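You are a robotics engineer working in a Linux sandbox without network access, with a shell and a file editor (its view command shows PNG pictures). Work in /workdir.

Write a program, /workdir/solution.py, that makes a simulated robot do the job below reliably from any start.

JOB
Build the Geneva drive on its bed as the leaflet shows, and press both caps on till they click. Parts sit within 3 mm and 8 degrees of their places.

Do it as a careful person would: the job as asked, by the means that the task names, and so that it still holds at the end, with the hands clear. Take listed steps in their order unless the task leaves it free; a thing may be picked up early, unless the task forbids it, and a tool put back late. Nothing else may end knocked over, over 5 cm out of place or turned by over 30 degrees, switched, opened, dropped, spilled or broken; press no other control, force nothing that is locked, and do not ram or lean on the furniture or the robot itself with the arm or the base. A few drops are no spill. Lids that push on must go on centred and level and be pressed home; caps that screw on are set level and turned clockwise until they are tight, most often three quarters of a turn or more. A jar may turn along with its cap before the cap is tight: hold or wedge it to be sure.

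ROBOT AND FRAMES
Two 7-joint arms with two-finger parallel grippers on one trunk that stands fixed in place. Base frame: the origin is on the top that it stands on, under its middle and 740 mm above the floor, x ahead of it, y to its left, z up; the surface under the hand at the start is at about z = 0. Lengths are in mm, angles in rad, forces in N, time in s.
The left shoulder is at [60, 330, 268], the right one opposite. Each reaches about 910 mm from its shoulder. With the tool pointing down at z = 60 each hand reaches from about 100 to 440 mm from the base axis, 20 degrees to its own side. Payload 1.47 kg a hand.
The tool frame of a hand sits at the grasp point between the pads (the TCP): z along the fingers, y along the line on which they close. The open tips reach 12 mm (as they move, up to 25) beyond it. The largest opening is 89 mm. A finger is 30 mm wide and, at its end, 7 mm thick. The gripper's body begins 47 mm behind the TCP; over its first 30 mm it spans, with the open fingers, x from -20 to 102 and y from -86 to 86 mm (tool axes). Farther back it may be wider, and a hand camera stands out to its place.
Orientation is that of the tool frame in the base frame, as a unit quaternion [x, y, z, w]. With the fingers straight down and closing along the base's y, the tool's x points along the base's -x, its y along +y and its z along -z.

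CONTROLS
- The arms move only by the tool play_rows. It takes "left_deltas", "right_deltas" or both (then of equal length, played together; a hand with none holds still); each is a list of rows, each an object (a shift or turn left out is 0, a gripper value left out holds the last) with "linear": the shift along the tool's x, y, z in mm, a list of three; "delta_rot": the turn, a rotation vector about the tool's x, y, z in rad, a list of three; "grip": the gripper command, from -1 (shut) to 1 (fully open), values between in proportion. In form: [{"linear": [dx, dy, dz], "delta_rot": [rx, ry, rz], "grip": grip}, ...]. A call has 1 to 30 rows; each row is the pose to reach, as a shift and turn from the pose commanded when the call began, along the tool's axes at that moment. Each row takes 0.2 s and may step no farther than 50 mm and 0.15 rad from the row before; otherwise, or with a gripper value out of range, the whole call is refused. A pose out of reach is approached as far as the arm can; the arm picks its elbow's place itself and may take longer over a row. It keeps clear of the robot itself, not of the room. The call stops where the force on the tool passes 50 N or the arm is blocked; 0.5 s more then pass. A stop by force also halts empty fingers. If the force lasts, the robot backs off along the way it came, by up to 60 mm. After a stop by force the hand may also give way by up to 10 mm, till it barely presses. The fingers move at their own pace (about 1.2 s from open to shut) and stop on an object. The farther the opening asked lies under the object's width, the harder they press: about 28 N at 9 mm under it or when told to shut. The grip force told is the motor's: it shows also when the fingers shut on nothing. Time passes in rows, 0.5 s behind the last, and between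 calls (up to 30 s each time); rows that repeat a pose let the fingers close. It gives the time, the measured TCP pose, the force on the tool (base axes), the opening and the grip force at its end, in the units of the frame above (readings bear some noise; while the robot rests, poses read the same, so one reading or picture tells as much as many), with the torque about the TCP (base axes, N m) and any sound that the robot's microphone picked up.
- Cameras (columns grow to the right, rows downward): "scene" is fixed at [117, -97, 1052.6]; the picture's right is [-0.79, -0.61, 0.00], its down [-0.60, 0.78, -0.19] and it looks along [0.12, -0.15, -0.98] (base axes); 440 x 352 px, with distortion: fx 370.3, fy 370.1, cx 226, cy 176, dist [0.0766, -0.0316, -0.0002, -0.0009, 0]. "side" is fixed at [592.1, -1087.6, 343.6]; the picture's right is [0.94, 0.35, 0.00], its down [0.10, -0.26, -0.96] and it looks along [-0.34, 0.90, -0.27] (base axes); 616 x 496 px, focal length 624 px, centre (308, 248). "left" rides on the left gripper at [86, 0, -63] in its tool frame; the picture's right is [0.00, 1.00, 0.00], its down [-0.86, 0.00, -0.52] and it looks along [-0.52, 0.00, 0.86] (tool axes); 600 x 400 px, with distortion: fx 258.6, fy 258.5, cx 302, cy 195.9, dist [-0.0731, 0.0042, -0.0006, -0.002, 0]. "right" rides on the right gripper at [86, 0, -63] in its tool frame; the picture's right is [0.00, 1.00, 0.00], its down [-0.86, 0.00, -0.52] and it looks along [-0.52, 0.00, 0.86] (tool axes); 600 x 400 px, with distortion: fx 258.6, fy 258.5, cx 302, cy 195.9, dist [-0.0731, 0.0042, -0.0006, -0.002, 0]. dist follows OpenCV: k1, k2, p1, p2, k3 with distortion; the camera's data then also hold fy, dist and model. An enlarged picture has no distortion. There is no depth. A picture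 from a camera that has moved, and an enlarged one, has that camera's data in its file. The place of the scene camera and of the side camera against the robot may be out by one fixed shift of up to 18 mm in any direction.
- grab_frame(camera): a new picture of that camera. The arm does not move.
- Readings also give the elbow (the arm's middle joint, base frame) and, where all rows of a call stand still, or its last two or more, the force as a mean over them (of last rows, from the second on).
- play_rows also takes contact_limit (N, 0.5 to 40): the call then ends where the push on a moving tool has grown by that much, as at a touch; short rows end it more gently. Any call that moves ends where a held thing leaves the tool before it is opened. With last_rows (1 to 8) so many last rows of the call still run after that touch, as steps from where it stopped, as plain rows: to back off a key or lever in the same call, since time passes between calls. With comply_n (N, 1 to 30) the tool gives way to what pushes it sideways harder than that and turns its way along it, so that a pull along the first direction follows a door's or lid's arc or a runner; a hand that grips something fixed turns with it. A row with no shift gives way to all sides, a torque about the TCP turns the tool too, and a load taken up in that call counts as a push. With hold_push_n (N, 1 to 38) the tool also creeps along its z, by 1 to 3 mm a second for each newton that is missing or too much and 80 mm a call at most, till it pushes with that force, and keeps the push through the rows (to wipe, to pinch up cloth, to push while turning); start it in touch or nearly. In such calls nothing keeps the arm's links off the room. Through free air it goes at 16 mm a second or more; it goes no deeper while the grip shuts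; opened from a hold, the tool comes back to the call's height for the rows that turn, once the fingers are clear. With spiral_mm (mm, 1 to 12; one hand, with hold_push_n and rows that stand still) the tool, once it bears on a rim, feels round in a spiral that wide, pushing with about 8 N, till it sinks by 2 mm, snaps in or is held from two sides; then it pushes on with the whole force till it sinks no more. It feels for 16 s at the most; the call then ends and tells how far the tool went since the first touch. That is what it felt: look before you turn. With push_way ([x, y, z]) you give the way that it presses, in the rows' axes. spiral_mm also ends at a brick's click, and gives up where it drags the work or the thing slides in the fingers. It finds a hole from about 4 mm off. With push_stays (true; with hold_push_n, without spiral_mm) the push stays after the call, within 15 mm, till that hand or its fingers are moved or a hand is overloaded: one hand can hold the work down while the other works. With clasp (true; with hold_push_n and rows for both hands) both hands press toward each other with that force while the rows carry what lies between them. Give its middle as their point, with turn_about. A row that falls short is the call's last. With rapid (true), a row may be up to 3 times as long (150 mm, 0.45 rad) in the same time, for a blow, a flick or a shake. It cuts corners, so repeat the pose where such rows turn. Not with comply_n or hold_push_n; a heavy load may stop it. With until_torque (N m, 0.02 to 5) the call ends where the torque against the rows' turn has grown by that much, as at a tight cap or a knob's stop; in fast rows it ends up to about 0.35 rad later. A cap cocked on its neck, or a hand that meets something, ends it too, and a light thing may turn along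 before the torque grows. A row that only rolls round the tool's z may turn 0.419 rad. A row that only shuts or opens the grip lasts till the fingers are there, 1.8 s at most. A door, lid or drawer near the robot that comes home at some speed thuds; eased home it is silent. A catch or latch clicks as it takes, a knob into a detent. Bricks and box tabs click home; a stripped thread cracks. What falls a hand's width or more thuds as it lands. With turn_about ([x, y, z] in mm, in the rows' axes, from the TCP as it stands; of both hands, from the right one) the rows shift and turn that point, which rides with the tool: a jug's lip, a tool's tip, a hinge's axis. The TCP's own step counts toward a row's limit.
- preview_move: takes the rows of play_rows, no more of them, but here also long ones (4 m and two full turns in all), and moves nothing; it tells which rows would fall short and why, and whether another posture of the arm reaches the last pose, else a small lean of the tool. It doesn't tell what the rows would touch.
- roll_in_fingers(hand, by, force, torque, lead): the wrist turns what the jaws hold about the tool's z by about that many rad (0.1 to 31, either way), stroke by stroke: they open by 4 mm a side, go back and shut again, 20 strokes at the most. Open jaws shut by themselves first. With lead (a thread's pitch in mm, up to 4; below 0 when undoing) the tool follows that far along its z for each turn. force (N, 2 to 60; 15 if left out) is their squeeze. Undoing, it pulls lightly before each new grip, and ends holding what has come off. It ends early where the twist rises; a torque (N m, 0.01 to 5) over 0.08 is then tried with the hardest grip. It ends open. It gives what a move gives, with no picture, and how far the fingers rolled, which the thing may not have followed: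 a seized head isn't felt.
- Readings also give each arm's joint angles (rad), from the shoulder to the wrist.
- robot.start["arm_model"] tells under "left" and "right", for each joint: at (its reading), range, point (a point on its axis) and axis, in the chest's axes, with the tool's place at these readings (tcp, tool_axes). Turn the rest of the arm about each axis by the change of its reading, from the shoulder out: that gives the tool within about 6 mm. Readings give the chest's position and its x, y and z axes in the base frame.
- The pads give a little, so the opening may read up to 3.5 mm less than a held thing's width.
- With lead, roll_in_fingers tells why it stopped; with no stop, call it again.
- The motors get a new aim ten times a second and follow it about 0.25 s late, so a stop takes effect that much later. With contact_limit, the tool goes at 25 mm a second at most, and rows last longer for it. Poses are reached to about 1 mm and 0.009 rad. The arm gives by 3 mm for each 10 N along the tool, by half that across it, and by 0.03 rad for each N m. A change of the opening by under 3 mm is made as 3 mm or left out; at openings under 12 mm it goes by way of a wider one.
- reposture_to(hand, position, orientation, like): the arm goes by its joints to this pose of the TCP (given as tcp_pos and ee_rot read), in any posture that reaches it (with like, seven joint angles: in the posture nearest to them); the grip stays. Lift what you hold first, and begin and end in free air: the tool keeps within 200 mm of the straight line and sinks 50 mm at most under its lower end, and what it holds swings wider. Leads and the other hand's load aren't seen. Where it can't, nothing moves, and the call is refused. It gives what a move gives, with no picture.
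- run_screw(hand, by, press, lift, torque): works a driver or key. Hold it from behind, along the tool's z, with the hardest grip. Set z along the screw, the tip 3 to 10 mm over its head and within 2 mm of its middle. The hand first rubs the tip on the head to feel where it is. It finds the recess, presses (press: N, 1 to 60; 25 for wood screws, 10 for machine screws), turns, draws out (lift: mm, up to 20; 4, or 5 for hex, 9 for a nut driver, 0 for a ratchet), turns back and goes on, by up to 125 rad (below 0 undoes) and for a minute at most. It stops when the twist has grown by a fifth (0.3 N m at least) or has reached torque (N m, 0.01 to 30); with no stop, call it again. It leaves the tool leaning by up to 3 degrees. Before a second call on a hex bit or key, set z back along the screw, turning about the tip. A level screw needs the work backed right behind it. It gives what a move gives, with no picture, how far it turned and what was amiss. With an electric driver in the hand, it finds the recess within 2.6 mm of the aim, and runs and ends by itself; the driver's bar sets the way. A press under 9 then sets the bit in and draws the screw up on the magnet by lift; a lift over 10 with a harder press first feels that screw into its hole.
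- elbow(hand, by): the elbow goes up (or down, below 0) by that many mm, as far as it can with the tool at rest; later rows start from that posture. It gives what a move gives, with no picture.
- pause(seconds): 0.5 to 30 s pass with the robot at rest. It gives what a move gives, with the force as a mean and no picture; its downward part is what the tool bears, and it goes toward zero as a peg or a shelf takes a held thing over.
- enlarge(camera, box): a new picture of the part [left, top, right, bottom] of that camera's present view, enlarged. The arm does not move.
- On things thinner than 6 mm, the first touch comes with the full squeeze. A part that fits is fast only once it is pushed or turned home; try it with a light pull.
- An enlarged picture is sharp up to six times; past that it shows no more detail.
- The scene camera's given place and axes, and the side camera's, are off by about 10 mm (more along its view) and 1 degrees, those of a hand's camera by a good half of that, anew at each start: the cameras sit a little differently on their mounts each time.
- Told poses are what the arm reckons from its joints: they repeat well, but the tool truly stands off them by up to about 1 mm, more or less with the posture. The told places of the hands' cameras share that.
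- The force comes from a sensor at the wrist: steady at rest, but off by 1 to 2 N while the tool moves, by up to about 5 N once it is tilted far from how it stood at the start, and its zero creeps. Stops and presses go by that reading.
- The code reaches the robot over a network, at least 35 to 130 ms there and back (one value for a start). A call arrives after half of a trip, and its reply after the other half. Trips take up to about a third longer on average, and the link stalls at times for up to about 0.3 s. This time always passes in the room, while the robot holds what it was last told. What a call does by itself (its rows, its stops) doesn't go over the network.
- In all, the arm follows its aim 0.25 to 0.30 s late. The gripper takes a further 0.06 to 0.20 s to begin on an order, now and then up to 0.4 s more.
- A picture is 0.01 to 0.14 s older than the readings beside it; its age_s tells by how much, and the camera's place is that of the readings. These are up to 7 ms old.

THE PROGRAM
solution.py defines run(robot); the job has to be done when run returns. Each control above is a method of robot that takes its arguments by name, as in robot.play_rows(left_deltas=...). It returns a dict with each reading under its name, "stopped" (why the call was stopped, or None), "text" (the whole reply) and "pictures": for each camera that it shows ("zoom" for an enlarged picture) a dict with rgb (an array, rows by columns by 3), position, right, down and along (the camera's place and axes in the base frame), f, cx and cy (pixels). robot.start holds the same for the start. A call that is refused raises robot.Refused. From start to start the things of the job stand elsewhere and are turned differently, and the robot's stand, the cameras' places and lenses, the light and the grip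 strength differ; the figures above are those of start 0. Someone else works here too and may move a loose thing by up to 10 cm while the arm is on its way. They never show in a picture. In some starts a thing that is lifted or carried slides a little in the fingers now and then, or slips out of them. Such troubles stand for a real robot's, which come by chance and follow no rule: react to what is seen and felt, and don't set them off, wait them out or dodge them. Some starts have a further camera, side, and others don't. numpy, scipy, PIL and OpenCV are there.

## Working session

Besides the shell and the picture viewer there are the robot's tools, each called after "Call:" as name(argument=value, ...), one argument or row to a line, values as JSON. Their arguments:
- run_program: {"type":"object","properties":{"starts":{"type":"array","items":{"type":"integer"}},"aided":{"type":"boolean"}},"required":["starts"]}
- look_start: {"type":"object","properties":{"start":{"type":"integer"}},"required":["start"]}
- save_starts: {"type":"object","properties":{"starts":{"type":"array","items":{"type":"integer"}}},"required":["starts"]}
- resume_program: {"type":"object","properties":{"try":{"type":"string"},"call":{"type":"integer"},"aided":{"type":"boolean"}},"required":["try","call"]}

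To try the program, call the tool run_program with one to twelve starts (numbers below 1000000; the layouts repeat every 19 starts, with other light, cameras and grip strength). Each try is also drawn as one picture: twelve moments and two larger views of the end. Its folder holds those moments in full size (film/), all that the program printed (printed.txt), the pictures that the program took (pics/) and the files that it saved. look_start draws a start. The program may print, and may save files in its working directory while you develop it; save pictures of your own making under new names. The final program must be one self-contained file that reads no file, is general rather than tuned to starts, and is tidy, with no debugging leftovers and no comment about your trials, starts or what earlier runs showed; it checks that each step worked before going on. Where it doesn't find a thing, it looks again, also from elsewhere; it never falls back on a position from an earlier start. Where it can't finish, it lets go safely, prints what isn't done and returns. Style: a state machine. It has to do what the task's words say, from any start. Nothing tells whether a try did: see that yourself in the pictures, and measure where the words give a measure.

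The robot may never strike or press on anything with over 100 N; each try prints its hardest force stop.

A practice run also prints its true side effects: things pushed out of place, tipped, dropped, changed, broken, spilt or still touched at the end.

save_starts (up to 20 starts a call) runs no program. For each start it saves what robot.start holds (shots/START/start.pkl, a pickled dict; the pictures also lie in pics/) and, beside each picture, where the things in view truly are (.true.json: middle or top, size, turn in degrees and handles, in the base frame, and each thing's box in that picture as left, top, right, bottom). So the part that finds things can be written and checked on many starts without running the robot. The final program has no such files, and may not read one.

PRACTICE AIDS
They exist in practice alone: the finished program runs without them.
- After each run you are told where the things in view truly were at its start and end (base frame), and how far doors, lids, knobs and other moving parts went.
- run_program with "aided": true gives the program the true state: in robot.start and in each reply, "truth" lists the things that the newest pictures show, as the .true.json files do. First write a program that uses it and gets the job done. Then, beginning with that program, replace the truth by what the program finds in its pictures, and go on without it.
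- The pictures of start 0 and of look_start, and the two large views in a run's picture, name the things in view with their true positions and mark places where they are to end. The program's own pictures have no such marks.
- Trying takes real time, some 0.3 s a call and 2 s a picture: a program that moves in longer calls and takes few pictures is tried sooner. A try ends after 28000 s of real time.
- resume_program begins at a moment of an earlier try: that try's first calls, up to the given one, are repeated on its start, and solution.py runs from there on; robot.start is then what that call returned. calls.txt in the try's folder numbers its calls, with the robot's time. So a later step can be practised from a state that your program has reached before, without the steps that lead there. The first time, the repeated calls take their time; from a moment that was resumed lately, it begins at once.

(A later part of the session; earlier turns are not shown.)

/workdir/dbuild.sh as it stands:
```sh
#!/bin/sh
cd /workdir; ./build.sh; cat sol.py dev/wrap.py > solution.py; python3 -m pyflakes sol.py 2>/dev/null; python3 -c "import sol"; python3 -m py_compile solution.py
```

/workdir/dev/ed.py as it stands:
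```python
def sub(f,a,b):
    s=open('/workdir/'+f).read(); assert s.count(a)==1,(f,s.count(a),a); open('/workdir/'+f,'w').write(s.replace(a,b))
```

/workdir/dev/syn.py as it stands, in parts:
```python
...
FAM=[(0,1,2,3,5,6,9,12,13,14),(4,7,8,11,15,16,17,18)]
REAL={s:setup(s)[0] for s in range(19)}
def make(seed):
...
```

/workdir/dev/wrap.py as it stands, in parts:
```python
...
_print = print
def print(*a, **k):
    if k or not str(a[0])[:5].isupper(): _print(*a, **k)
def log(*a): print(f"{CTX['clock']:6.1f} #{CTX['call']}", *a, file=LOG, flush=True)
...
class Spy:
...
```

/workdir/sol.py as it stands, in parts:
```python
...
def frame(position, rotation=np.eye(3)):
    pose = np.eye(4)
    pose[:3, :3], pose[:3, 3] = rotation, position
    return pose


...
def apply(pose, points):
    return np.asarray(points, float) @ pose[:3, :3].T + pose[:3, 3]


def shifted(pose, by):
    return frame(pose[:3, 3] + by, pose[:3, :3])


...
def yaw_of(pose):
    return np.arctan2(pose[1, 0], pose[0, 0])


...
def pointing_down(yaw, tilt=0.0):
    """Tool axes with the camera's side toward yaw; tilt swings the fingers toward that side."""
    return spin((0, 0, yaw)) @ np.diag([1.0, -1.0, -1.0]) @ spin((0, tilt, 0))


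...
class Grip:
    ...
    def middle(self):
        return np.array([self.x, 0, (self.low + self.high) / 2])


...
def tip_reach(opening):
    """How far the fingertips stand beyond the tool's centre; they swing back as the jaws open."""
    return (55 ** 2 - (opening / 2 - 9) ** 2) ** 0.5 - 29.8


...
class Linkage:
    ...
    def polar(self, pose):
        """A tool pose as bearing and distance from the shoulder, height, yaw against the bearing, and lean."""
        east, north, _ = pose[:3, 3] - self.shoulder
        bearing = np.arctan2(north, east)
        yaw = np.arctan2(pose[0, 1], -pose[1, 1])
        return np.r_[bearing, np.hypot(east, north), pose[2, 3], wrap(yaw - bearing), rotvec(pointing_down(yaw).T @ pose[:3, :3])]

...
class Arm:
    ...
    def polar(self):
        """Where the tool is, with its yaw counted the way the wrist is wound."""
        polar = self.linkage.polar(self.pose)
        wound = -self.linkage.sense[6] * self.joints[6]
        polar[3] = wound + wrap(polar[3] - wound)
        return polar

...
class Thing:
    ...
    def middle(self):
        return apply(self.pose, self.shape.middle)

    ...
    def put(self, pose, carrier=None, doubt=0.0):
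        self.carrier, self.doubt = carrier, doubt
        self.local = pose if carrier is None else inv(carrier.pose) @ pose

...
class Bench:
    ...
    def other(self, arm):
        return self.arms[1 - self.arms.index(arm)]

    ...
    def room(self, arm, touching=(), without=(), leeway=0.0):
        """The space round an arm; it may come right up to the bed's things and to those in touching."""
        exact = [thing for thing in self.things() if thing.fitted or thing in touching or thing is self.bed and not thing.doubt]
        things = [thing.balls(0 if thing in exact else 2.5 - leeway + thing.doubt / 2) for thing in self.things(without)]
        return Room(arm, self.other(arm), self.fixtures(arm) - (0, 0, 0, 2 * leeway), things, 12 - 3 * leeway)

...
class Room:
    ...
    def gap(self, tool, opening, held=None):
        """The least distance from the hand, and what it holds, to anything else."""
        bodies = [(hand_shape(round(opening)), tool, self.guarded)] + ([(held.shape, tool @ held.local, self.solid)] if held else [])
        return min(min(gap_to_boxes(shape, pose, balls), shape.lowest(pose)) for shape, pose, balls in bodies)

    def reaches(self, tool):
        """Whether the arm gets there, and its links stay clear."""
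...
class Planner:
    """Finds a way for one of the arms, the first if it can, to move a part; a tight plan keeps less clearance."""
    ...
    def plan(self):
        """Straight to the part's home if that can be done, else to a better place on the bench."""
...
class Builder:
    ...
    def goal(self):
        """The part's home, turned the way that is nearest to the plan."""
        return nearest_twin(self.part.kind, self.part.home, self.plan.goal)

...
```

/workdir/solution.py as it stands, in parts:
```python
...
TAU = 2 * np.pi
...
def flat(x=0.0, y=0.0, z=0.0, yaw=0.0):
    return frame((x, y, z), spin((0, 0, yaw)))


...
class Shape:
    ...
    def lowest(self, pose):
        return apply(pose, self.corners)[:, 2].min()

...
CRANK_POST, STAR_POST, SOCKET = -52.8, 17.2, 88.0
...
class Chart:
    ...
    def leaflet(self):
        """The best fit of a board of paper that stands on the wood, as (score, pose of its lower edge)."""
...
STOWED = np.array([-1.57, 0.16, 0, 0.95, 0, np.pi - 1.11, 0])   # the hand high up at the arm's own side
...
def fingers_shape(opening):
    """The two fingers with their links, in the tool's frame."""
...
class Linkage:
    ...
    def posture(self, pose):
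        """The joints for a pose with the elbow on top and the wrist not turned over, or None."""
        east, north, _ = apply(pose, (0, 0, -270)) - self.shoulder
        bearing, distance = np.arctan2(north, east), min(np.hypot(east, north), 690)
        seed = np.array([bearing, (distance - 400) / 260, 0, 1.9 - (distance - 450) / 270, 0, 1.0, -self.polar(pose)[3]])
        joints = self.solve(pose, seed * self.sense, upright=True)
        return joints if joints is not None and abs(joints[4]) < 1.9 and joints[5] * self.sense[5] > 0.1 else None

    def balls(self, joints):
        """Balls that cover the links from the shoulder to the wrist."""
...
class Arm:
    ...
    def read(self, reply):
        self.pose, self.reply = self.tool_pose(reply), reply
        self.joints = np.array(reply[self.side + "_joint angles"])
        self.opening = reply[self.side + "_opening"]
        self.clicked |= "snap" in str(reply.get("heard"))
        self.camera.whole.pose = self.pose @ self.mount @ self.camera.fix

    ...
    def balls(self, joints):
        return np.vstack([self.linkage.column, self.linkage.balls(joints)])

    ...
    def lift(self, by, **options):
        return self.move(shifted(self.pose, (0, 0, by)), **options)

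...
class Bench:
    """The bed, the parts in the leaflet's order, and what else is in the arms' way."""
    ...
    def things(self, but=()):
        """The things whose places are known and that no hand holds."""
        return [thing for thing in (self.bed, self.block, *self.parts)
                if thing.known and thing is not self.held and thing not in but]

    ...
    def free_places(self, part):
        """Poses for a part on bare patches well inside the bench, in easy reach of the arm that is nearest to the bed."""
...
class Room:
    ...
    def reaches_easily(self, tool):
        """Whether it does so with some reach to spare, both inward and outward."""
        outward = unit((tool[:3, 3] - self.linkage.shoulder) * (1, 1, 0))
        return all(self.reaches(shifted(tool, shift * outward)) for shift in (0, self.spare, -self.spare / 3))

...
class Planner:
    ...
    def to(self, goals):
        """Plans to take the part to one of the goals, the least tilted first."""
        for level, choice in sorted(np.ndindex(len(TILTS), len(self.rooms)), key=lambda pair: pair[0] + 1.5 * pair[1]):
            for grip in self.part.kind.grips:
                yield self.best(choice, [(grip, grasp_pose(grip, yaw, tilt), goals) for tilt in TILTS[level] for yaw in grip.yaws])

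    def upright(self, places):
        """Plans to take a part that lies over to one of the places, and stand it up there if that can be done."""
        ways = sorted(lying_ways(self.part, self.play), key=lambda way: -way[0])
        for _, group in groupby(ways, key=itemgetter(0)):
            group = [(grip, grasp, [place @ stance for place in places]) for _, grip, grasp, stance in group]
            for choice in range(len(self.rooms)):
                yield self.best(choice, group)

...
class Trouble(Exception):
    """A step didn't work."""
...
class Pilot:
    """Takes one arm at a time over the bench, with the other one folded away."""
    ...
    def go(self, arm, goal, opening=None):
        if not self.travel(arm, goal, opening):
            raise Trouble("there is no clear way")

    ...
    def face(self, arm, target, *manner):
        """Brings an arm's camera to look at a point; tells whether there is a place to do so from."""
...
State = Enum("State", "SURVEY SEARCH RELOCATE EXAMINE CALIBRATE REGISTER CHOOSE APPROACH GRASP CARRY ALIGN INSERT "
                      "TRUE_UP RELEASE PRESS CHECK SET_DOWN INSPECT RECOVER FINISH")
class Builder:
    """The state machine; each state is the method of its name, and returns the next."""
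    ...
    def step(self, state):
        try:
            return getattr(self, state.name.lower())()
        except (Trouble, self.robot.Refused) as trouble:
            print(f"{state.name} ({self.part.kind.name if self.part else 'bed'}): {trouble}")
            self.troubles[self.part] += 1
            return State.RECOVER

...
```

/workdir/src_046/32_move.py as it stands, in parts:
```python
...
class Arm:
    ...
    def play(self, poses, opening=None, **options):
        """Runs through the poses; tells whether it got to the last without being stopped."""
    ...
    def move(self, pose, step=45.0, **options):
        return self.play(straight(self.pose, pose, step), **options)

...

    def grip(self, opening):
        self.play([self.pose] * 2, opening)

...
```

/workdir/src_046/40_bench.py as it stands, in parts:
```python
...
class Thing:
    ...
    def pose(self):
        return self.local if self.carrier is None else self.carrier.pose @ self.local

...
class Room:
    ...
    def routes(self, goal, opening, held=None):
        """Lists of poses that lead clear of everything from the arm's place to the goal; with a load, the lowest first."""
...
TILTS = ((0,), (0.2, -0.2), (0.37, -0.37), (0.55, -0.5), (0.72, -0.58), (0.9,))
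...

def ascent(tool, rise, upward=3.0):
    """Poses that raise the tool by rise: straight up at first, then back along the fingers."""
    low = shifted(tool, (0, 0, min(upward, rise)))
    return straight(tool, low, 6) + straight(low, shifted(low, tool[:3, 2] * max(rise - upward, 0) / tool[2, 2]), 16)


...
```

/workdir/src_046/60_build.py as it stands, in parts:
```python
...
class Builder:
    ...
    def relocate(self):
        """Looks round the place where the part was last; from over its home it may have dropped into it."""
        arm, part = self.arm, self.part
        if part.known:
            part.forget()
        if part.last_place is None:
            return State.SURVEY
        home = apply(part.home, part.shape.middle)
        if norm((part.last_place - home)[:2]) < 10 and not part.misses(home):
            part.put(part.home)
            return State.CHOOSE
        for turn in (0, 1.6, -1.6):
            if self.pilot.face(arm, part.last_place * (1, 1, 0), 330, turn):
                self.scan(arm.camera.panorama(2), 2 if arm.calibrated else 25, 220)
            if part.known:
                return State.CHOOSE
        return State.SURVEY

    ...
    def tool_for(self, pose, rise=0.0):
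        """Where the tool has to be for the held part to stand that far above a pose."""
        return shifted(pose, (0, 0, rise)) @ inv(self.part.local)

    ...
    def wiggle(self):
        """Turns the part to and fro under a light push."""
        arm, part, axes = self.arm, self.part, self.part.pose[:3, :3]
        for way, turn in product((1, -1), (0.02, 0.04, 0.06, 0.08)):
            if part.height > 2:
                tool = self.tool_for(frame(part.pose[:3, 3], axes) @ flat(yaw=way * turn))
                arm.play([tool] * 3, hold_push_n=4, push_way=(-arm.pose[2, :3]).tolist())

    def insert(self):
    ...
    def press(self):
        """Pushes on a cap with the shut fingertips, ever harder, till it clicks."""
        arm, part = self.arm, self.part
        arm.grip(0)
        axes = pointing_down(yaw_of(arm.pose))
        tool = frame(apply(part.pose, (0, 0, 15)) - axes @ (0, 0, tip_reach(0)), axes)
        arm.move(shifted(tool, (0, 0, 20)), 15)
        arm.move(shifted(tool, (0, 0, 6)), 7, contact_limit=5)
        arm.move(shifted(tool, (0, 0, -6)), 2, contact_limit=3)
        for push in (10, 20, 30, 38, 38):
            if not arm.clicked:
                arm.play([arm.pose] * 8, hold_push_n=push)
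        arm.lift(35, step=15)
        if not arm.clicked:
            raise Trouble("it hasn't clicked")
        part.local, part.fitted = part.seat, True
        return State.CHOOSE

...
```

View /workdir/v/m.jpg

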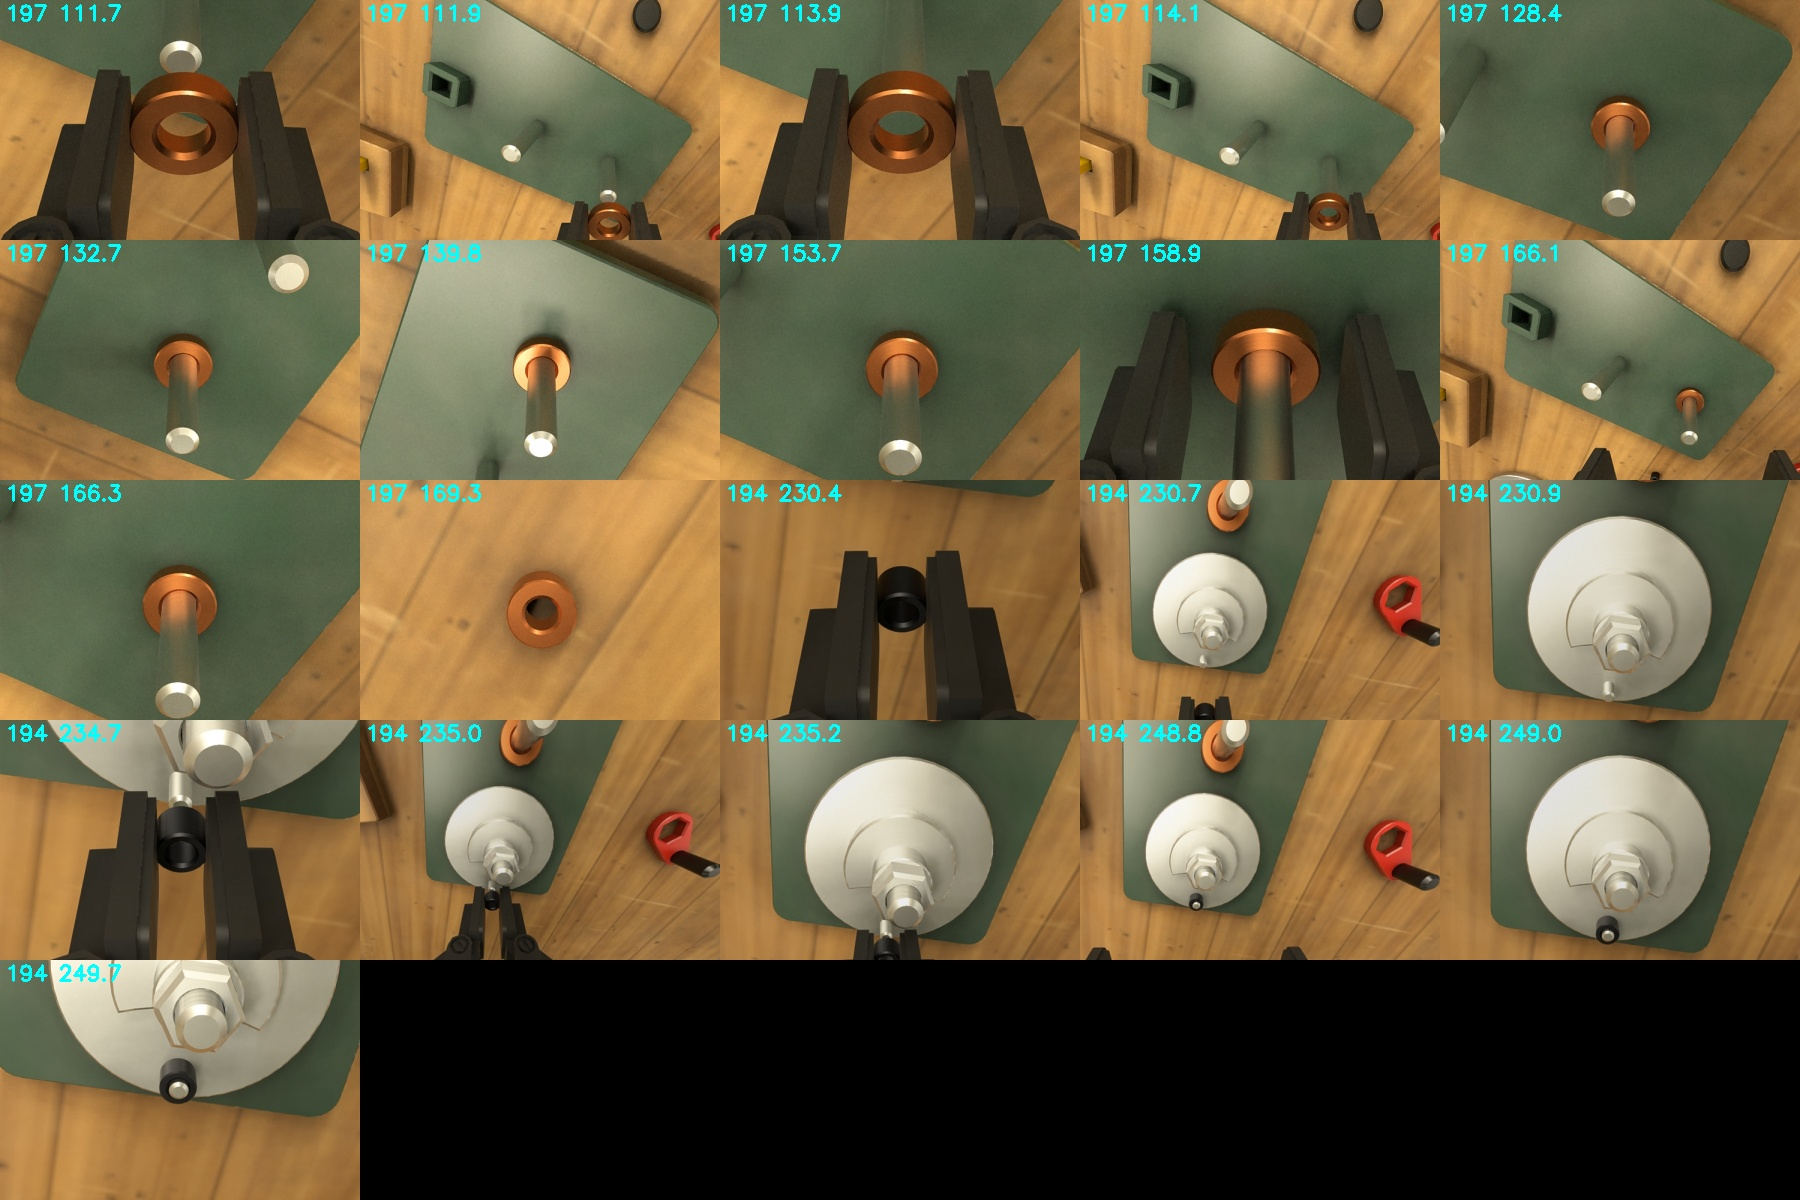

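```bash
cd /workdir; cat dev/syn.py; cat src/30_arm.py
```

```text
# synthetic layouts for the offline planner: python3 dev/syn.py first last
from pl import *
import multiprocessing as mp
cv2.setNumThreads(1)
FAM=[(0,1,2,3,5,6,9,12,13,14),(4,7,8,11,15,16,17,18)]
REAL={s:setup(s)[0] for s in range(19)}
def make(seed):
    rng=np.random.default_rng(seed); fam=FAM[seed%2]; s=rng.choice(fam); B,arms=setup(s)
    base=np.vstack([np.r_[a.linkage.shoulder[:2],63] for a in arms]+[(0,0,45)])
    def ok(t,placed):
        P=t.balls(0)[:,:2]
        return all(cdist(P,q.balls(0)[:,:2]).min()>20 for q in placed) and (cdist(P,base[:,:2])-base[:,2]).min()>20 and apply(inv(B.leaflet.pose),t.balls(0)[:,:3])[:,1].max()<-15
    placed=[B.block]
    for k,t in enumerate([B.bed]+B.parts):
        if t.kind is POINTER_KIND: continue
        while True:
            R=REAL[rng.choice(fam)]; src=R.bed if k==0 else R.parts[k-1] if rng.random()<0.7 else R.parts[rng.integers(10)]
            yaw=yaw_of(B.leaflet.pose)+rng.integers(4)*TAU/4+rng.normal(0,0.12) if k==0 else rng.uniform(0,TAU)
            t.put(flat(*src.pose[:2,3]+rng.normal(0,20,2),0,yaw))
            if ok(t,placed): break
        placed.append(t)
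    return B,arms
def one(seed):
    B,arms=make(seed); o=[]; last=B.main_arm
    for p in B.parts:
      for _ in range(3):
        order=[last,B.other(last)]
        pl=Planner(B,p,order).plan() or Planner(B,p,order,True).plan(); nm=f'{p.kind.name[:5]}{p.middle[:2].round().astype(int)}'
        if pl is None: o.append(nm+':NONE'); break
        a=last=pl.arm
        h1=B.way_up(p,pl.grasp)[-1]; h2=shifted(pl.goal@pl.grasp,(0,0,B.cruise+10-pl.goal[2,3]))
        a.pose=a.rest; a.joints=STOWED; r1=next(B.room(a).routes(h1,89),None)
        a.pose=h1; a.joints=a.linkage.posture(h1); p.put(h1@inv(pl.grasp),a); r2=next(B.room(a).routes(h2,pl.grip.width,p),None)
        x=('' if pl.final else 'STAGE')+('' if r1 else '!1')+('!2' if not r2 else f'^{max(q[2,3] for q in r2):.0f}' if max(q[2,3] for q in r2)>max(h1[2,3],h2[2,3])+60 else '')+('T' if pl.opening-pl.grip.width<6 else '')
        if x: o.append(nm+a.side[0]+x)
        p.put(pl.goal)
        if pl.final: break
      p.put(p.home,p.base); p.fitted=True
    return seed,B.bed.middle[:2].round(),round(np.degrees(yaw_of(B.bed.pose))),o
if __name__=='__main__':
    n=0
    for seed,m,y,o in mp.Pool(2).imap(one,range(int(sys.argv[1]),int(sys.argv[2]))):
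        if o: print(seed,m,y,' '.join(o),flush=True)


# ------------------------------------------------------------------ the robot's body

WIDEST = 89.0
STOWED = np.array([-1.57, 0.16, 0, 0.95, 0, np.pi - 1.11, 0])   # the hand high up at the arm's own side
MAST = np.array([(0, 0, 25, 55), (0, 0, 70, 45), (45, 0, 100, 35), (0, 0, 100, 35), (-50, 0, 105, 35)]
                + [(-0.2 * (z - 100), 0, z, 25) for z in range(130, 900, 30)], float)


def tip_reach(opening):
    """How far the fingertips stand beyond the tool's centre; they swing back as the jaws open."""
    return (55 ** 2 - (opening / 2 - 9) ** 2) ** 0.5 - 29.8


def blocks(boxes):
    return Shape(*(Prism(rectangle(x1 - x0, y1 - y0, (x0 + x1) / 2, (y0 + y1) / 2), z0, z1) for x0, x1, y0, y1, z0, z1 in boxes))


@cache
def fingers_shape(opening):
    """The two fingers with their links, in the tool's frame."""
    tip, half = tip_reach(opening), opening / 2
    links = ((15, half, half + 7, tip - 42, tip), (10, half + 5, half + 14, tip - 50, tip - 8),
             (14, half + 2, half + 24, tip - 60, tip - 35), (12, half, max(half + 42, 60), -70, tip - 52))
    return blocks((-width, width, *sorted((side * inner, side * outer)), z0, z1)
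                  for side in (-1, 1) for width, inner, outer, z0, z1 in links)


@cache
def hand_shape(opening):
    """The whole gripper with its camera."""
    body = blocks([(-20, 20, -60, 60, -77, -47), (-38, 38, -62, 62, -175, -77), (-62, -30, -20, 20, -120, -70),
                   (68, 106, -16, 16, -100, -47), (30, 72, -8, 8, -125, -70)])
    return Shape(*body.prisms, *fingers_shape(opening).prisms)


def gap_to_boxes(shape, pose, balls):
    """The least distance between a shape's bounding boxes and some balls (x, y, z, radius)."""
    balls = balls[norm(balls[:, :3] - apply(pose, shape.middle), axis=1) < shape.radius + balls[:, 3] + 30]
    points = (balls[:, None, :3] - pose[:3, 3]) @ pose[:3, :3]
    beyond = np.abs(points - shape.boxes[0]) - shape.boxes[1]
    distance = norm(np.maximum(beyond, 0), axis=2) + np.minimum(beyond.max(2), 0)
    return (distance - balls[:, 3:]).min(initial=30.0)


def gap_between(first, second):
    return (cdist(first[:, :3], second[:, :3]) - first[:, 3:] - second[:, 3]).min(initial=1e3)


class Linkage:
    """One arm's joints."""

    def __init__(self, model, chest):
        self.at = np.array(model["at"])
        self.low, self.high = np.array(model["range"]).T
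        self.points, self.axes = np.array(model["point"]) + chest, unit(np.array(model["axis"]))
        self.tool = frame(np.array(model["tcp"]) + chest, Rotation.from_matrix(np.array(model["tool_axes"]).T).as_matrix())
        self.shoulder = self.points[0]
        self.sense = np.sign(self.forward(np.zeros(7))[2].sum(1))
        self.column = np.array([(*self.shoulder[:2], z, 63 if z < 30 else 55) for z in range(0, 280, 30)])

    def forward(self, joints):
        pose, points, axes = np.eye(4), np.empty((7, 3)), np.empty((7, 3))
        for k, (point, axis) in enumerate(zip(self.points, self.axes)):
            points[k], axes[k] = pose[:3, :3] @ point + pose[:3, 3], pose[:3, :3] @ axis
            turn = spin(axis * (joints[k] - self.at[k]))
            pose = pose @ frame(point - turn @ point, turn)
        return pose @ self.tool, points, axes

    def solve(self, pose, joints, upright=False):
        """Joints near the given ones that reach the pose, with the elbow on top if upright; else None."""
        joints = np.array(joints, float)
        for _ in range(25):
            tool, points, axes = self.forward(joints)
            error = np.r_[(pose[:3, 3] - tool[:3, 3]) / 300, cv2.Rodrigues(pose[:3, :3] @ tool[:3, :3].T)[0][:, 0]]
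            jacobian = np.r_[np.cross(axes, tool[:3, 3] - points).T / 300, axes.T]
            if upright:
                error, jacobian = np.r_[error, -joints[2]], np.r_[jacobian, np.eye(7)[2:3]]
            if np.abs(error).max() < 1e-3:
                return joints if ((joints > self.low + 0.06) & (joints < self.high - 0.06)).all() else None
            step = jacobian.T @ np.linalg.solve(jacobian @ jacobian.T + 1e-4 * np.eye(len(error)), error)
            joints += step * min(1.0, 0.5 / np.abs(step).max())
        return None

    def polar(self, pose):
        """A tool pose as bearing and distance from the shoulder, height, yaw against the bearing, and lean."""
        east, north, _ = pose[:3, 3] - self.shoulder
        bearing = np.arctan2(north, east)
        yaw = np.arctan2(pose[0, 1], -pose[1, 1])
        return np.r_[bearing, np.hypot(east, north), pose[2, 3], wrap(yaw - bearing), rotvec(pointing_down(yaw).T @ pose[:3, :3])]

    def from_polar(self, polar):
        bearing, distance, z, yaw = polar[:4]
        position = self.shoulder + distance * np.array([np.cos(bearing), np.sin(bearing), 0])
        return frame((*position[:2], z), pointing_down(yaw + bearing) @ spin(polar[4:]))

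    def posture(self, pose):
        """The joints for a pose with the elbow on top and the wrist not turned over, or None."""
        east, north, _ = apply(pose, (0, 0, -270)) - self.shoulder
        bearing, distance = np.arctan2(north, east), min(np.hypot(east, north), 690)
        seed = np.array([bearing, (distance - 400) / 260, 0, 1.9 - (distance - 450) / 270, 0, 1.0, -self.polar(pose)[3]])
        joints = self.solve(pose, seed * self.sense, upright=True)
        return joints if joints is not None and abs(joints[4]) < 1.9 and joints[5] * self.sense[5] > 0.1 else None

    def balls(self, joints):
        """Balls that cover the links from the shoulder to the wrist."""
        tool, points, axes = self.forward(joints)
        shoulder, elbow, wrist = points[1], points[3], points[5]
        _, housing, upper, hinge, fore, across, _ = axes * self.sense[0]    # the arms are mirror images
        bow = -across
        runs = [(shoulder + 70 * housing, shoulder + 110 * upper + 70 * housing, 52),
                (shoulder + 130 * upper + 35 * housing, shoulder + 190 * upper, 52), (shoulder + 190 * upper, elbow, 52),
                (elbow - 55 * hinge, wrist - 260 * fore - 30 * hinge, 48), (wrist - 260 * fore, wrist - 170 * fore, 48),
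                (wrist - 170 * fore + 40 * bow, wrist - 60 * fore + 85 * bow, 38), (wrist + 70 * bow, wrist, 46),
                (wrist, apply(tool, (0, 0, -265)), 46), (apply(tool, (0, 0, -275)), apply(tool, (0, 0, -165)), 44)]
        return np.vstack([np.c_[np.linspace(a, b, 4), np.full(4, radius)] for a, b, radius in runs])
```

View /workdir/v/lay.png

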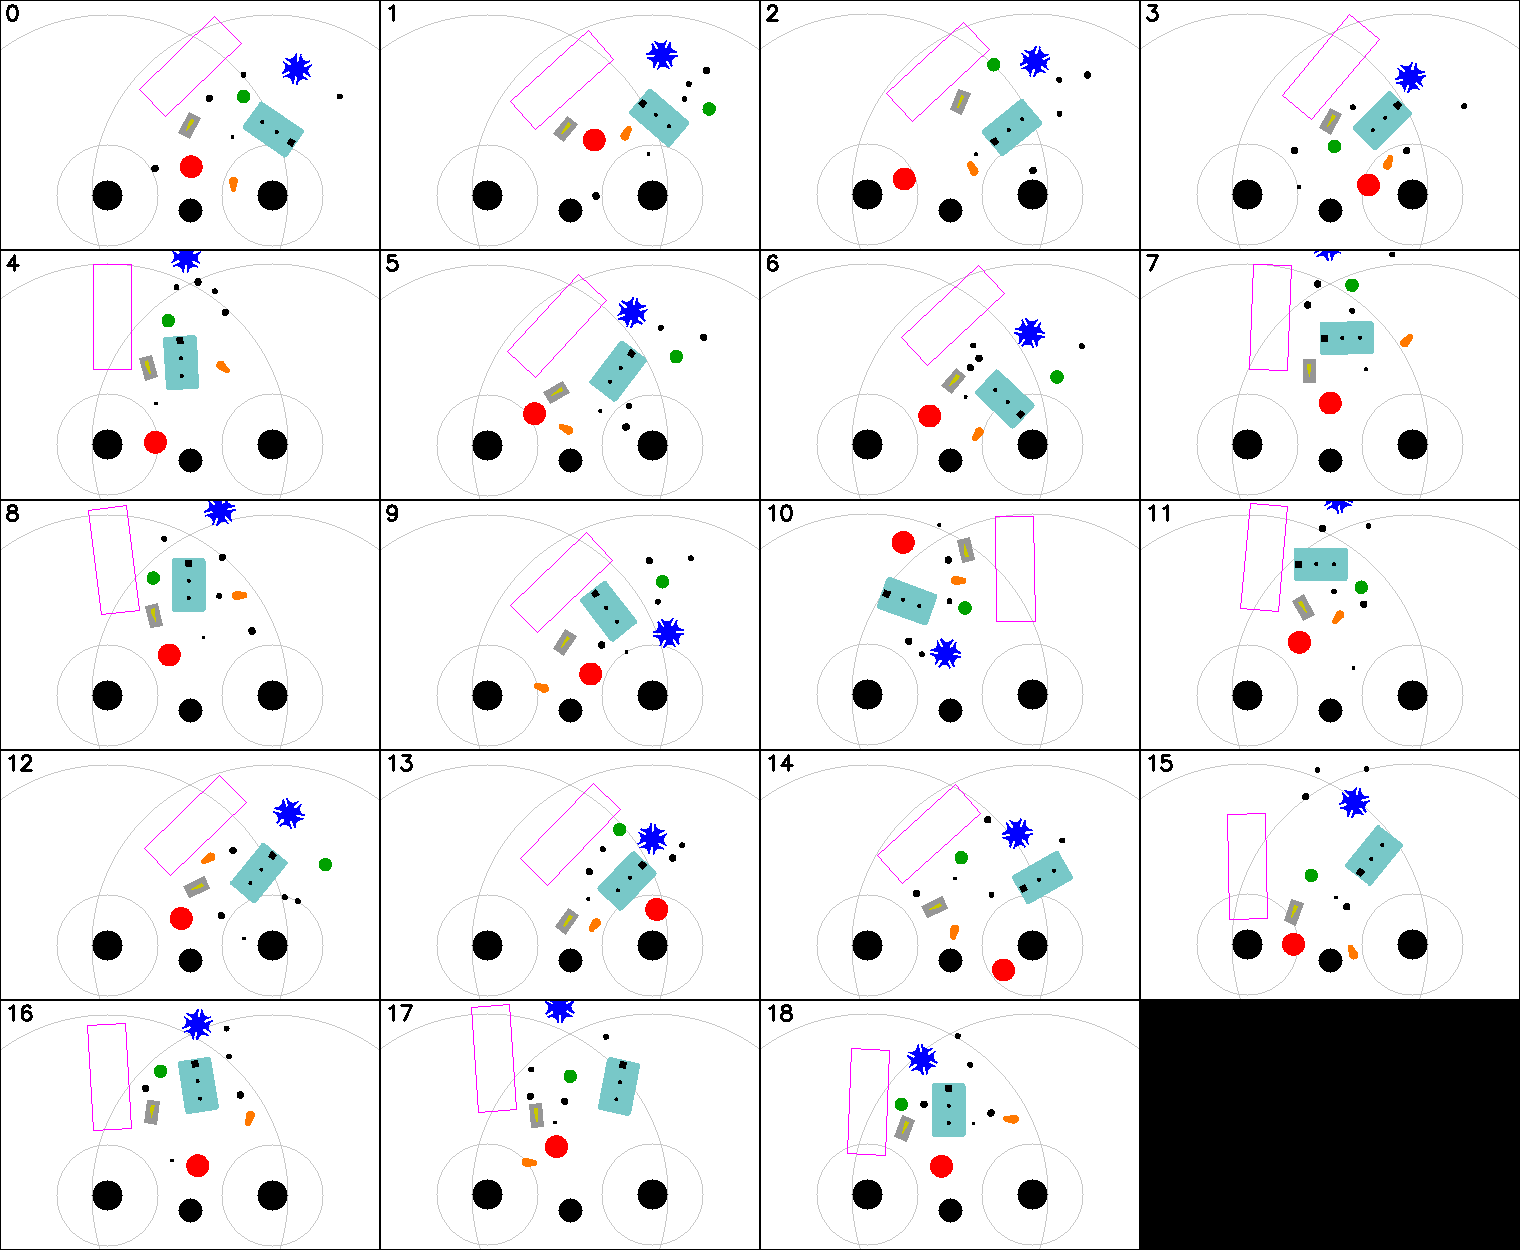

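```bash
cd /workdir; cat > dev/synp.py <<'E'
from syn import *
def one(seed):
    B,arms=make(seed); o=[]; last=B.main_arm
    for p in B.parts[:8]: p.put(p.home,p.base); p.fitted=True
    for p in B.parts[8:]:
        order=[last,B.other(last)]
        pl=Planner(B,p,order).plan() or Planner(B,p,order,True).plan()
        if pl and pl.final:
            a=last=pl.arm; t=pl.goal@pl.grasp
            axes=pointing_down(yaw_of(t)); tool=frame(apply(p.home,(0,0,17))-axes@(0,0,tip_reach(0)),axes)
            R=B.room(a,without=[p]); r=[R.reaches(shifted(tool,(0,0,h))) for h in (0,20,35)]; g=R.gap(tool,0)
            if not all(r) or g<2: o.append(f"{a.side[0]} d{a.linkage.polar(tool)[1]:.0f} tilt{np.degrees(np.arccos(-t[2,2].clip(-1,1))):.0f} {np.int8(r)} gap{g:.0f}")
        else: o.append('none')
        p.put(p.home,p.base); p.fitted=True
    return seed,B.bed.middle[:2].round(),o
if __name__=='__main__':
    for seed,m,o in mp.Pool(2).imap(one,range(int(sys.argv[1]),int(sys.argv[2]))):
        if o: print(seed,m,' | '.join(o),flush=True)
E
time python3 dev/synp.py 0 300
```

```text
59 [ 418. -195.] none
100 [ 327. -247.] none
110 [ 329. -396.] l d760 tilt29 [0 0 0] gap1
138 [ 223. -246.] r d197 tilt11 [0 1 1] gap7 | r d182 tilt11 [0 0 1] gap7
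154 [ 214. -210.] r d192 tilt11 [0 1 1] gap7
160 [ 248. -222.] r d164 tilt11 [0 0 0] gap7
190 [ 227. -244.] r d178 tilt11 [0 0 1] gap7 | r d194 tilt11 [0 1 1] gap7
224 [ 216. -208.] r d197 tilt11 [0 1 1] gap7
230 [ 346. -341.] l d734 tilt21 [0 0 0] gap7
281 [625.  62.] r d723 tilt11 [0 0 0] gap7
294 [ 229. -200.] r d195 tilt11 [0 1 1] gap7
real	3m20.370s
user	6m36.104s
sys	0m0.456s
```

```bash
cd /workdir; cat > /tmp/e.py <<'E'
import sys; sys.path.insert(0,'dev')
from ed import sub
B='src/60_build.py'
sub(B,'''        arm, part = self.arm, self.part
        arm.grip(0)
        axes = pointing_down(yaw_of(arm.pose))
        tool = frame(apply(part.pose, (0, 0, 15)) - axes @ (0, 0, tip_reach(0)), axes)
        arm.move(''','''        arm, part = self.arm, self.part
        tool = pressing_pose(self.bench.room(arm, without=[part]), apply(part.pose, (0, 0, 15)), yaw_of(arm.pose))
        if tool is None:
            raise Trouble("there is no way to press it")
        arm.grip(0)
        arm.move(''')
sub(B,'''arm.play([arm.pose] * 8, hold_push_n=push)''','''arm.bear_down([arm.pose] * 8, push)''')
sub(B,'''                tool = self.tool_for(frame(part.pose[:3, 3], axes) @ flat(yaw=way * turn))
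                arm.play([tool] * 3, hold_push_n=4, push_way=(-arm.pose[2, :3]).tolist())
''','''                arm.bear_down([self.tool_for(frame(part.pose[:3, 3], axes) @ flat(yaw=way * turn))] * 3, 4)
''')
sub('src/32_move.py','''    def grip(self, opening):''','''    def bear_down(self, poses, force):
        self.play(poses, hold_push_n=force, push_way=(-self.pose[2, :3]).tolist())

    def grip(self, opening):''')
sub('src/40_bench.py','''def ascent(tool, rise''','''def pressing_pose(room, top, yaw):
    """The most upright tool pose in reach that has the lowest part of the shut fingertips on a point, or None."""
    tools = [frame(top, pointing_down(yaw, tilt)) @ flat(14 * np.sign(tilt), 0, -tip_reach(0)) for level in TILTS for tilt in level]
    return next((tool for tool in tools if room.reaches(tool) and room.gap(tool, 0) > 0), None)


def ascent(tool, rise''')
E
python3 /tmp/e.py; ./build.sh; grep -n "def pointing_down" -A4 src/*.py; grep -n "def yaw_of" -A3 src/*.py
cat > dev/synp.py <<'E'
from syn import *
def manners(B,a):
    P=Pilot(B); a.pose=a.rest; a.joints=STOWED; a.mount=getattr(a,'mount',None) if getattr(a,'mount',None) is not None else MOUNT
    def travel(arm,goal,opening):
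        r=next(B.room(arm).routes(goal,89),None)
        if r: arm.pose=goal; arm.joints=arm.linkage.posture(goal)
        return bool(r)
    P.travel=travel
    n=sum(P.face(a,B.bed.middle,*m) for m in ((420, 0, 0), (230, -1.4, 0), (260, 0, 100), (260, 0, -100), (230, 1.4, 0)))
    return n
MOUNT=frame((86,0,-63),Rotation.from_matrix(np.array([[0,1,0],[-.86,0,-.52],[-.52,0,.86]]).T).as_matrix())
def one(seed):
    B,arms=make(seed); o=[]; last=B.main_arm
    n=manners(B,last),manners(B,B.other(last))
    if n[0]<4 or n[1]<3: o.append(f'looks{n}')
    for p in B.parts[:8]: p.put(p.home,p.base); p.fitted=True
    for p in B.parts[8:]:
        order=[last,B.other(last)]
        pl=Planner(B,p,order).plan() or Planner(B,p,order,True).plan()
        if pl and pl.final:
            a=last=pl.arm; t=pl.goal@pl.grasp
            tool=pressing_pose(B.room(a,without=[p]),apply(p.home,(0,0,17)),yaw_of(t))
            if tool is None: o.append('NOPRESS')
            elif tool[2,2]>-0.999: o.append(f"{a.side[0]} d{a.linkage.polar(tool)[1]:.0f} tilt{np.degrees(np.arccos(-tool[2,2].clip(-1,1))):.0f} low{fingers_shape(0).lowest(tool)-83.5:.1f}")
        else: o.append('none')
        p.put(p.home,p.base); p.fitted=True
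    return seed,B.bed.middle[:2].round(),o
if __name__=='__main__':
    for seed,m,o in mp.Pool(2).imap(one,range(int(sys.argv[1]),int(sys.argv[2]))):
        if o: print(seed,m,' | '.join(o),flush=True)
E
cp final_046.py solution.py; time timeout 560 python3 dev/synp.py 100 300
```

```text
src/10_shapes.py:46:def pointing_down(yaw, tilt=0.0):
src/10_shapes.py-47-    """Tool axes with the camera's side toward yaw; tilt swings the fingers toward that side."""
src/10_shapes.py-48-    return spin((0, 0, yaw)) @ np.diag([1.0, -1.0, -1.0]) @ spin((0, tilt, 0))
src/10_shapes.py-49-
src/10_shapes.py-50-
src/10_shapes.py:34:def yaw_of(pose):
src/10_shapes.py-35-    return np.arctan2(pose[1, 0], pose[0, 0])
src/10_shapes.py-36-
src/10_shapes.py-37-
100 [ 327. -247.] none
110 [ 329. -396.] l d762 tilt21 low-0.4
138 [ 223. -246.] r d192 tilt11 low-0.2 | r d173 tilt11 low-0.2
154 [ 214. -210.] r d183 tilt11 low-0.2
160 [ 248. -222.] r d164 tilt29 low-0.5
190 [ 227. -244.] r d172 tilt11 low-0.2 | r d186 tilt11 low-0.2
224 [ 216. -208.] r d189 tilt11 low-0.2
230 [ 346. -341.] l d739 tilt11 low-0.2
281 [625.  62.] r d722 tilt32 low-0.5
294 [ 229. -200.] r d188 tilt11 low-0.2
real	2m44.632s
user	5m25.654s
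sys	0m0.320s
```

```bash
cd /workdir; cat > dev/mkshuf.py <<'E'
from syn import *
open('dev/real.py','w').write('REALXY = '+repr([[[t.pose[:2,3].round().astype(int).tolist() for t in [REAL[s].bed]+REAL[s].parts] for s in fam] for fam in FAM])+'\n')
E
python3 dev/mkshuf.py; cat > dev/shuf.py <<'E'

# ======== shuffle harness
import os
START = int(os.getcwd().split("start")[-1]); RNG = np.random.default_rng(START)
FAMILY = np.array(REALXY[START % 19 not in (0, 1, 2, 3, 5, 6, 9, 12, 13, 14)], float) * (1, -1 if START % 19 == 10 else 1)
class Shuffler(Builder):
    drag = None; target = None
    def clear(self, thing, pose, gap, others):
        B = self.bench; P = apply(pose, thing.shape.cloud)
        base = np.vstack([np.r_[a.linkage.shoulder[:2], 63] for a in self.arms] + [(0, 0, 45)])
        return all(cdist(P[:, :2], q[:, :2]).min() > gap for q in others) and (cdist(P[:, :2], base[:, :2]) - base[:, 2]).min() > 22 and apply(inv(B.leaflet.pose), P)[:, 1].max() < -18
    def choose(self):
        B = self.bench
        if not any(arm.calibrated for arm in self.arms): return Builder.choose(self)
        B.parts[7].fitted = B.parts[7].known
        if self.drag is None:
            self.drag = np.zeros(3)
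            for _ in range(60):
                d = np.r_[FAMILY[RNG.integers(len(FAMILY)), 0] + RNG.normal(0, 30, 2) - B.bed.pose[:2, 3], 0]
                if 45 < norm(d) < 130 and all(self.clear(B.bed, shifted(B.bed.pose, d * s), 30, [B.block.balls(0)]) for s in (0.5, 1)): self.drag = d; break
        self.part = part = next((p for p in B.parts if not p.fitted), None)
        if part is None: return self.pull()
        if not part.known or part.strayed: return Builder.choose(self)
        arms = sorted(self.arms, key=lambda arm: (not arm.calibrated, arm is not self.arm)); planner = Planner(B, part, arms); self.plan = None
        if part.pose[2, 2] < 0.9:
            self.plan = next(filter(None, planner.upright(Bench.free_places(B, part))), None)
        else:
            others = [t.balls(0) for t in B.things([part])] + [B.bed.balls(0)[:, :3] + self.drag * s + e for s in (0.5, 1) for e in ((8, 8, 0), (-8, -8, 0), (8, -8, 0), (-8, 8, 0))]
            tries = 0
            for _ in range(200):
                k = B.parts.index(part) if RNG.random() < 0.6 else RNG.integers(10)
                goal = flat(*FAMILY[RNG.integers(len(FAMILY)), k + 1] + RNG.normal(0, 18, 2), 0, RNG.uniform(0, TAU))
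                if self.clear(part, goal, 22, others):
                    self.plan = next(filter(None, planner.to([goal @ flat(yaw=y) for y in np.arange(0, TAU, TAU / 12)] if not part.kind.period or part.kind.period < 2 else [goal @ flat(yaw=y) for y in (0, 0.5, -0.5)])), None); tries += 1
                    if self.plan or tries > 3: break
        if self.plan is None or self.troubles[part] > 6:
            part.fitted = True; return State.CHOOSE
        self.upright = part.pose[2, 2] > 0.9
        B.free_places = (lambda part: [self.plan.goal @ inv(frame((0, 0, self.plan.goal[2, 3]), self.plan.goal[:3, :3]))]) if self.upright and self.troubles[part] < 3 else (lambda part: Bench.free_places(B, part))
        self.arm = self.plan.arm
        return State.APPROACH if self.arm.calibrated else State.CALIBRATE
    def set_down(self):
        if self.troubles[self.part] >= 2: self.bench.free_places = lambda part: Bench.free_places(self.bench, part)
        return Builder.set_down(self) if not self.upright else (Builder.set_down(self), self.mark())[1]
    def lay_down(self):
        self.left_at = flat(*self.part.pose[:2, 3], 0, yaw_of(self.part.pose)); Builder.lay_down(self)
    def mark(self):
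        p = self.part; p.put(self.left_at); p.strayed, p.fitted = False, True
        return State.CHOOSE
    def pull(self):
        B = self.bench; arm = self.arm = B.main_arm; d, self.drag = self.drag, np.zeros(3); self.part = B.parts[0]
        if not d.any(): return State.FINISH
        at = apply(B.bed.pose, (STAR_POST, 0, 52)); room = B.room(arm, without=[B.bed])
        for tilt in (0, -0.2, 0.2, -0.4, 0.4):
            tool = frame(at, pointing_down(arm.linkage.polar(frame(at))[0], tilt))
            if all(room.reaches_easily(t) and room.gap(t, 30) > 5 for t in (tool, shifted(tool, d), shifted(tool, (0, 0, 70)), shifted(tool, d + (0, 0, 70)))):
                self.pilot.go(arm, shifted(tool, (0, 0, 70)), 30); arm.move(tool, 15, contact_limit=5); arm.grip(0)
                arm.move(shifted(tool, d), 5); arm.grip(30); arm.lift(70, step=15); break
        return State.FINISH
    def recover(self):
        return State.FINISH if all(p.fitted for p in self.bench.parts) else Builder.recover(self)
_pressing = pressing_pose
def pressing_pose(room, top, yaw):
    global TILTS
    keep_, TILTS = TILTS, TILTS[FORCE_TILT * (START % 4):] + TILTS
    if START % 8 > 3: TILTS = tuple(t[::-1] for t in TILTS)
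    r = _pressing(room, top, yaw); TILTS = keep_; log("  PRESSTILT", None if r is None else round(np.degrees(np.arccos(-r[2, 2].clip(-1, 1)))))
    return r
FORCE_TILT = 1
def run(robot):
    CTX["truth"] = robot.start.get("truth"); spy = Spy(robot)
    S = Shuffler(spy); state = State.SURVEY
    for _ in range(150):
        if state is State.FINISH or S.troubles[S.part] > 12: break
        state = S.step(state)
    S.step(State.FINISH)
    r = spy.pause(seconds=0.5); log("!! SHUFFLED")
    _print("new:", " ".join(f"{t['name'].split()[-1][:4]}{t['centre'][0]:.0f},{t['centre'][1]:.0f}" + (f"T{t['tilt']}" if t["tilt"] > 3 and t["name"] != "leaflet" else "") for t in robot.grab_frame(camera="scene")["truth"]))
    B = Builder(spy)
    for arm in B.arms: arm.read(r); arm.stowed = True
    B.run(); log("END", time.process_time())
E
cat > sbuild.sh <<'E'
#!/bin/sh
cd /workdir; ./dbuild.sh; cat dev/real.py dev/shuf.py >> solution.py; python3 -m py_compile solution.py
E
chmod +x sbuild.sh; ./sbuild.sh; grep -n "def standing" -A5 src/10_shapes.py
```

```text
188:    def standing(self, rotation):
189-        """Its pose when it is turned so and touches the bench, with its middle over the origin."""
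190-        x, y, _ = rotation @ self.middle
191-        return frame((-x, -y, -(self.corners @ rotation[2]).min()), rotation)
192-
193-    def hides(self, points, eye):
```

```bash
cd /workdir; python3 - <<'E'
import sys; sys.path.insert(0,'dev')
from ed import sub
sub('dev/shuf.py','[self.plan.goal @ inv(frame((0, 0, self.plan.goal[2, 3]), self.plan.goal[:3, :3]))]','[flat(*apply(self.plan.goal, part.shape.middle)[:2])]')
E
./sbuild.sh
```

```text
(no output)
```

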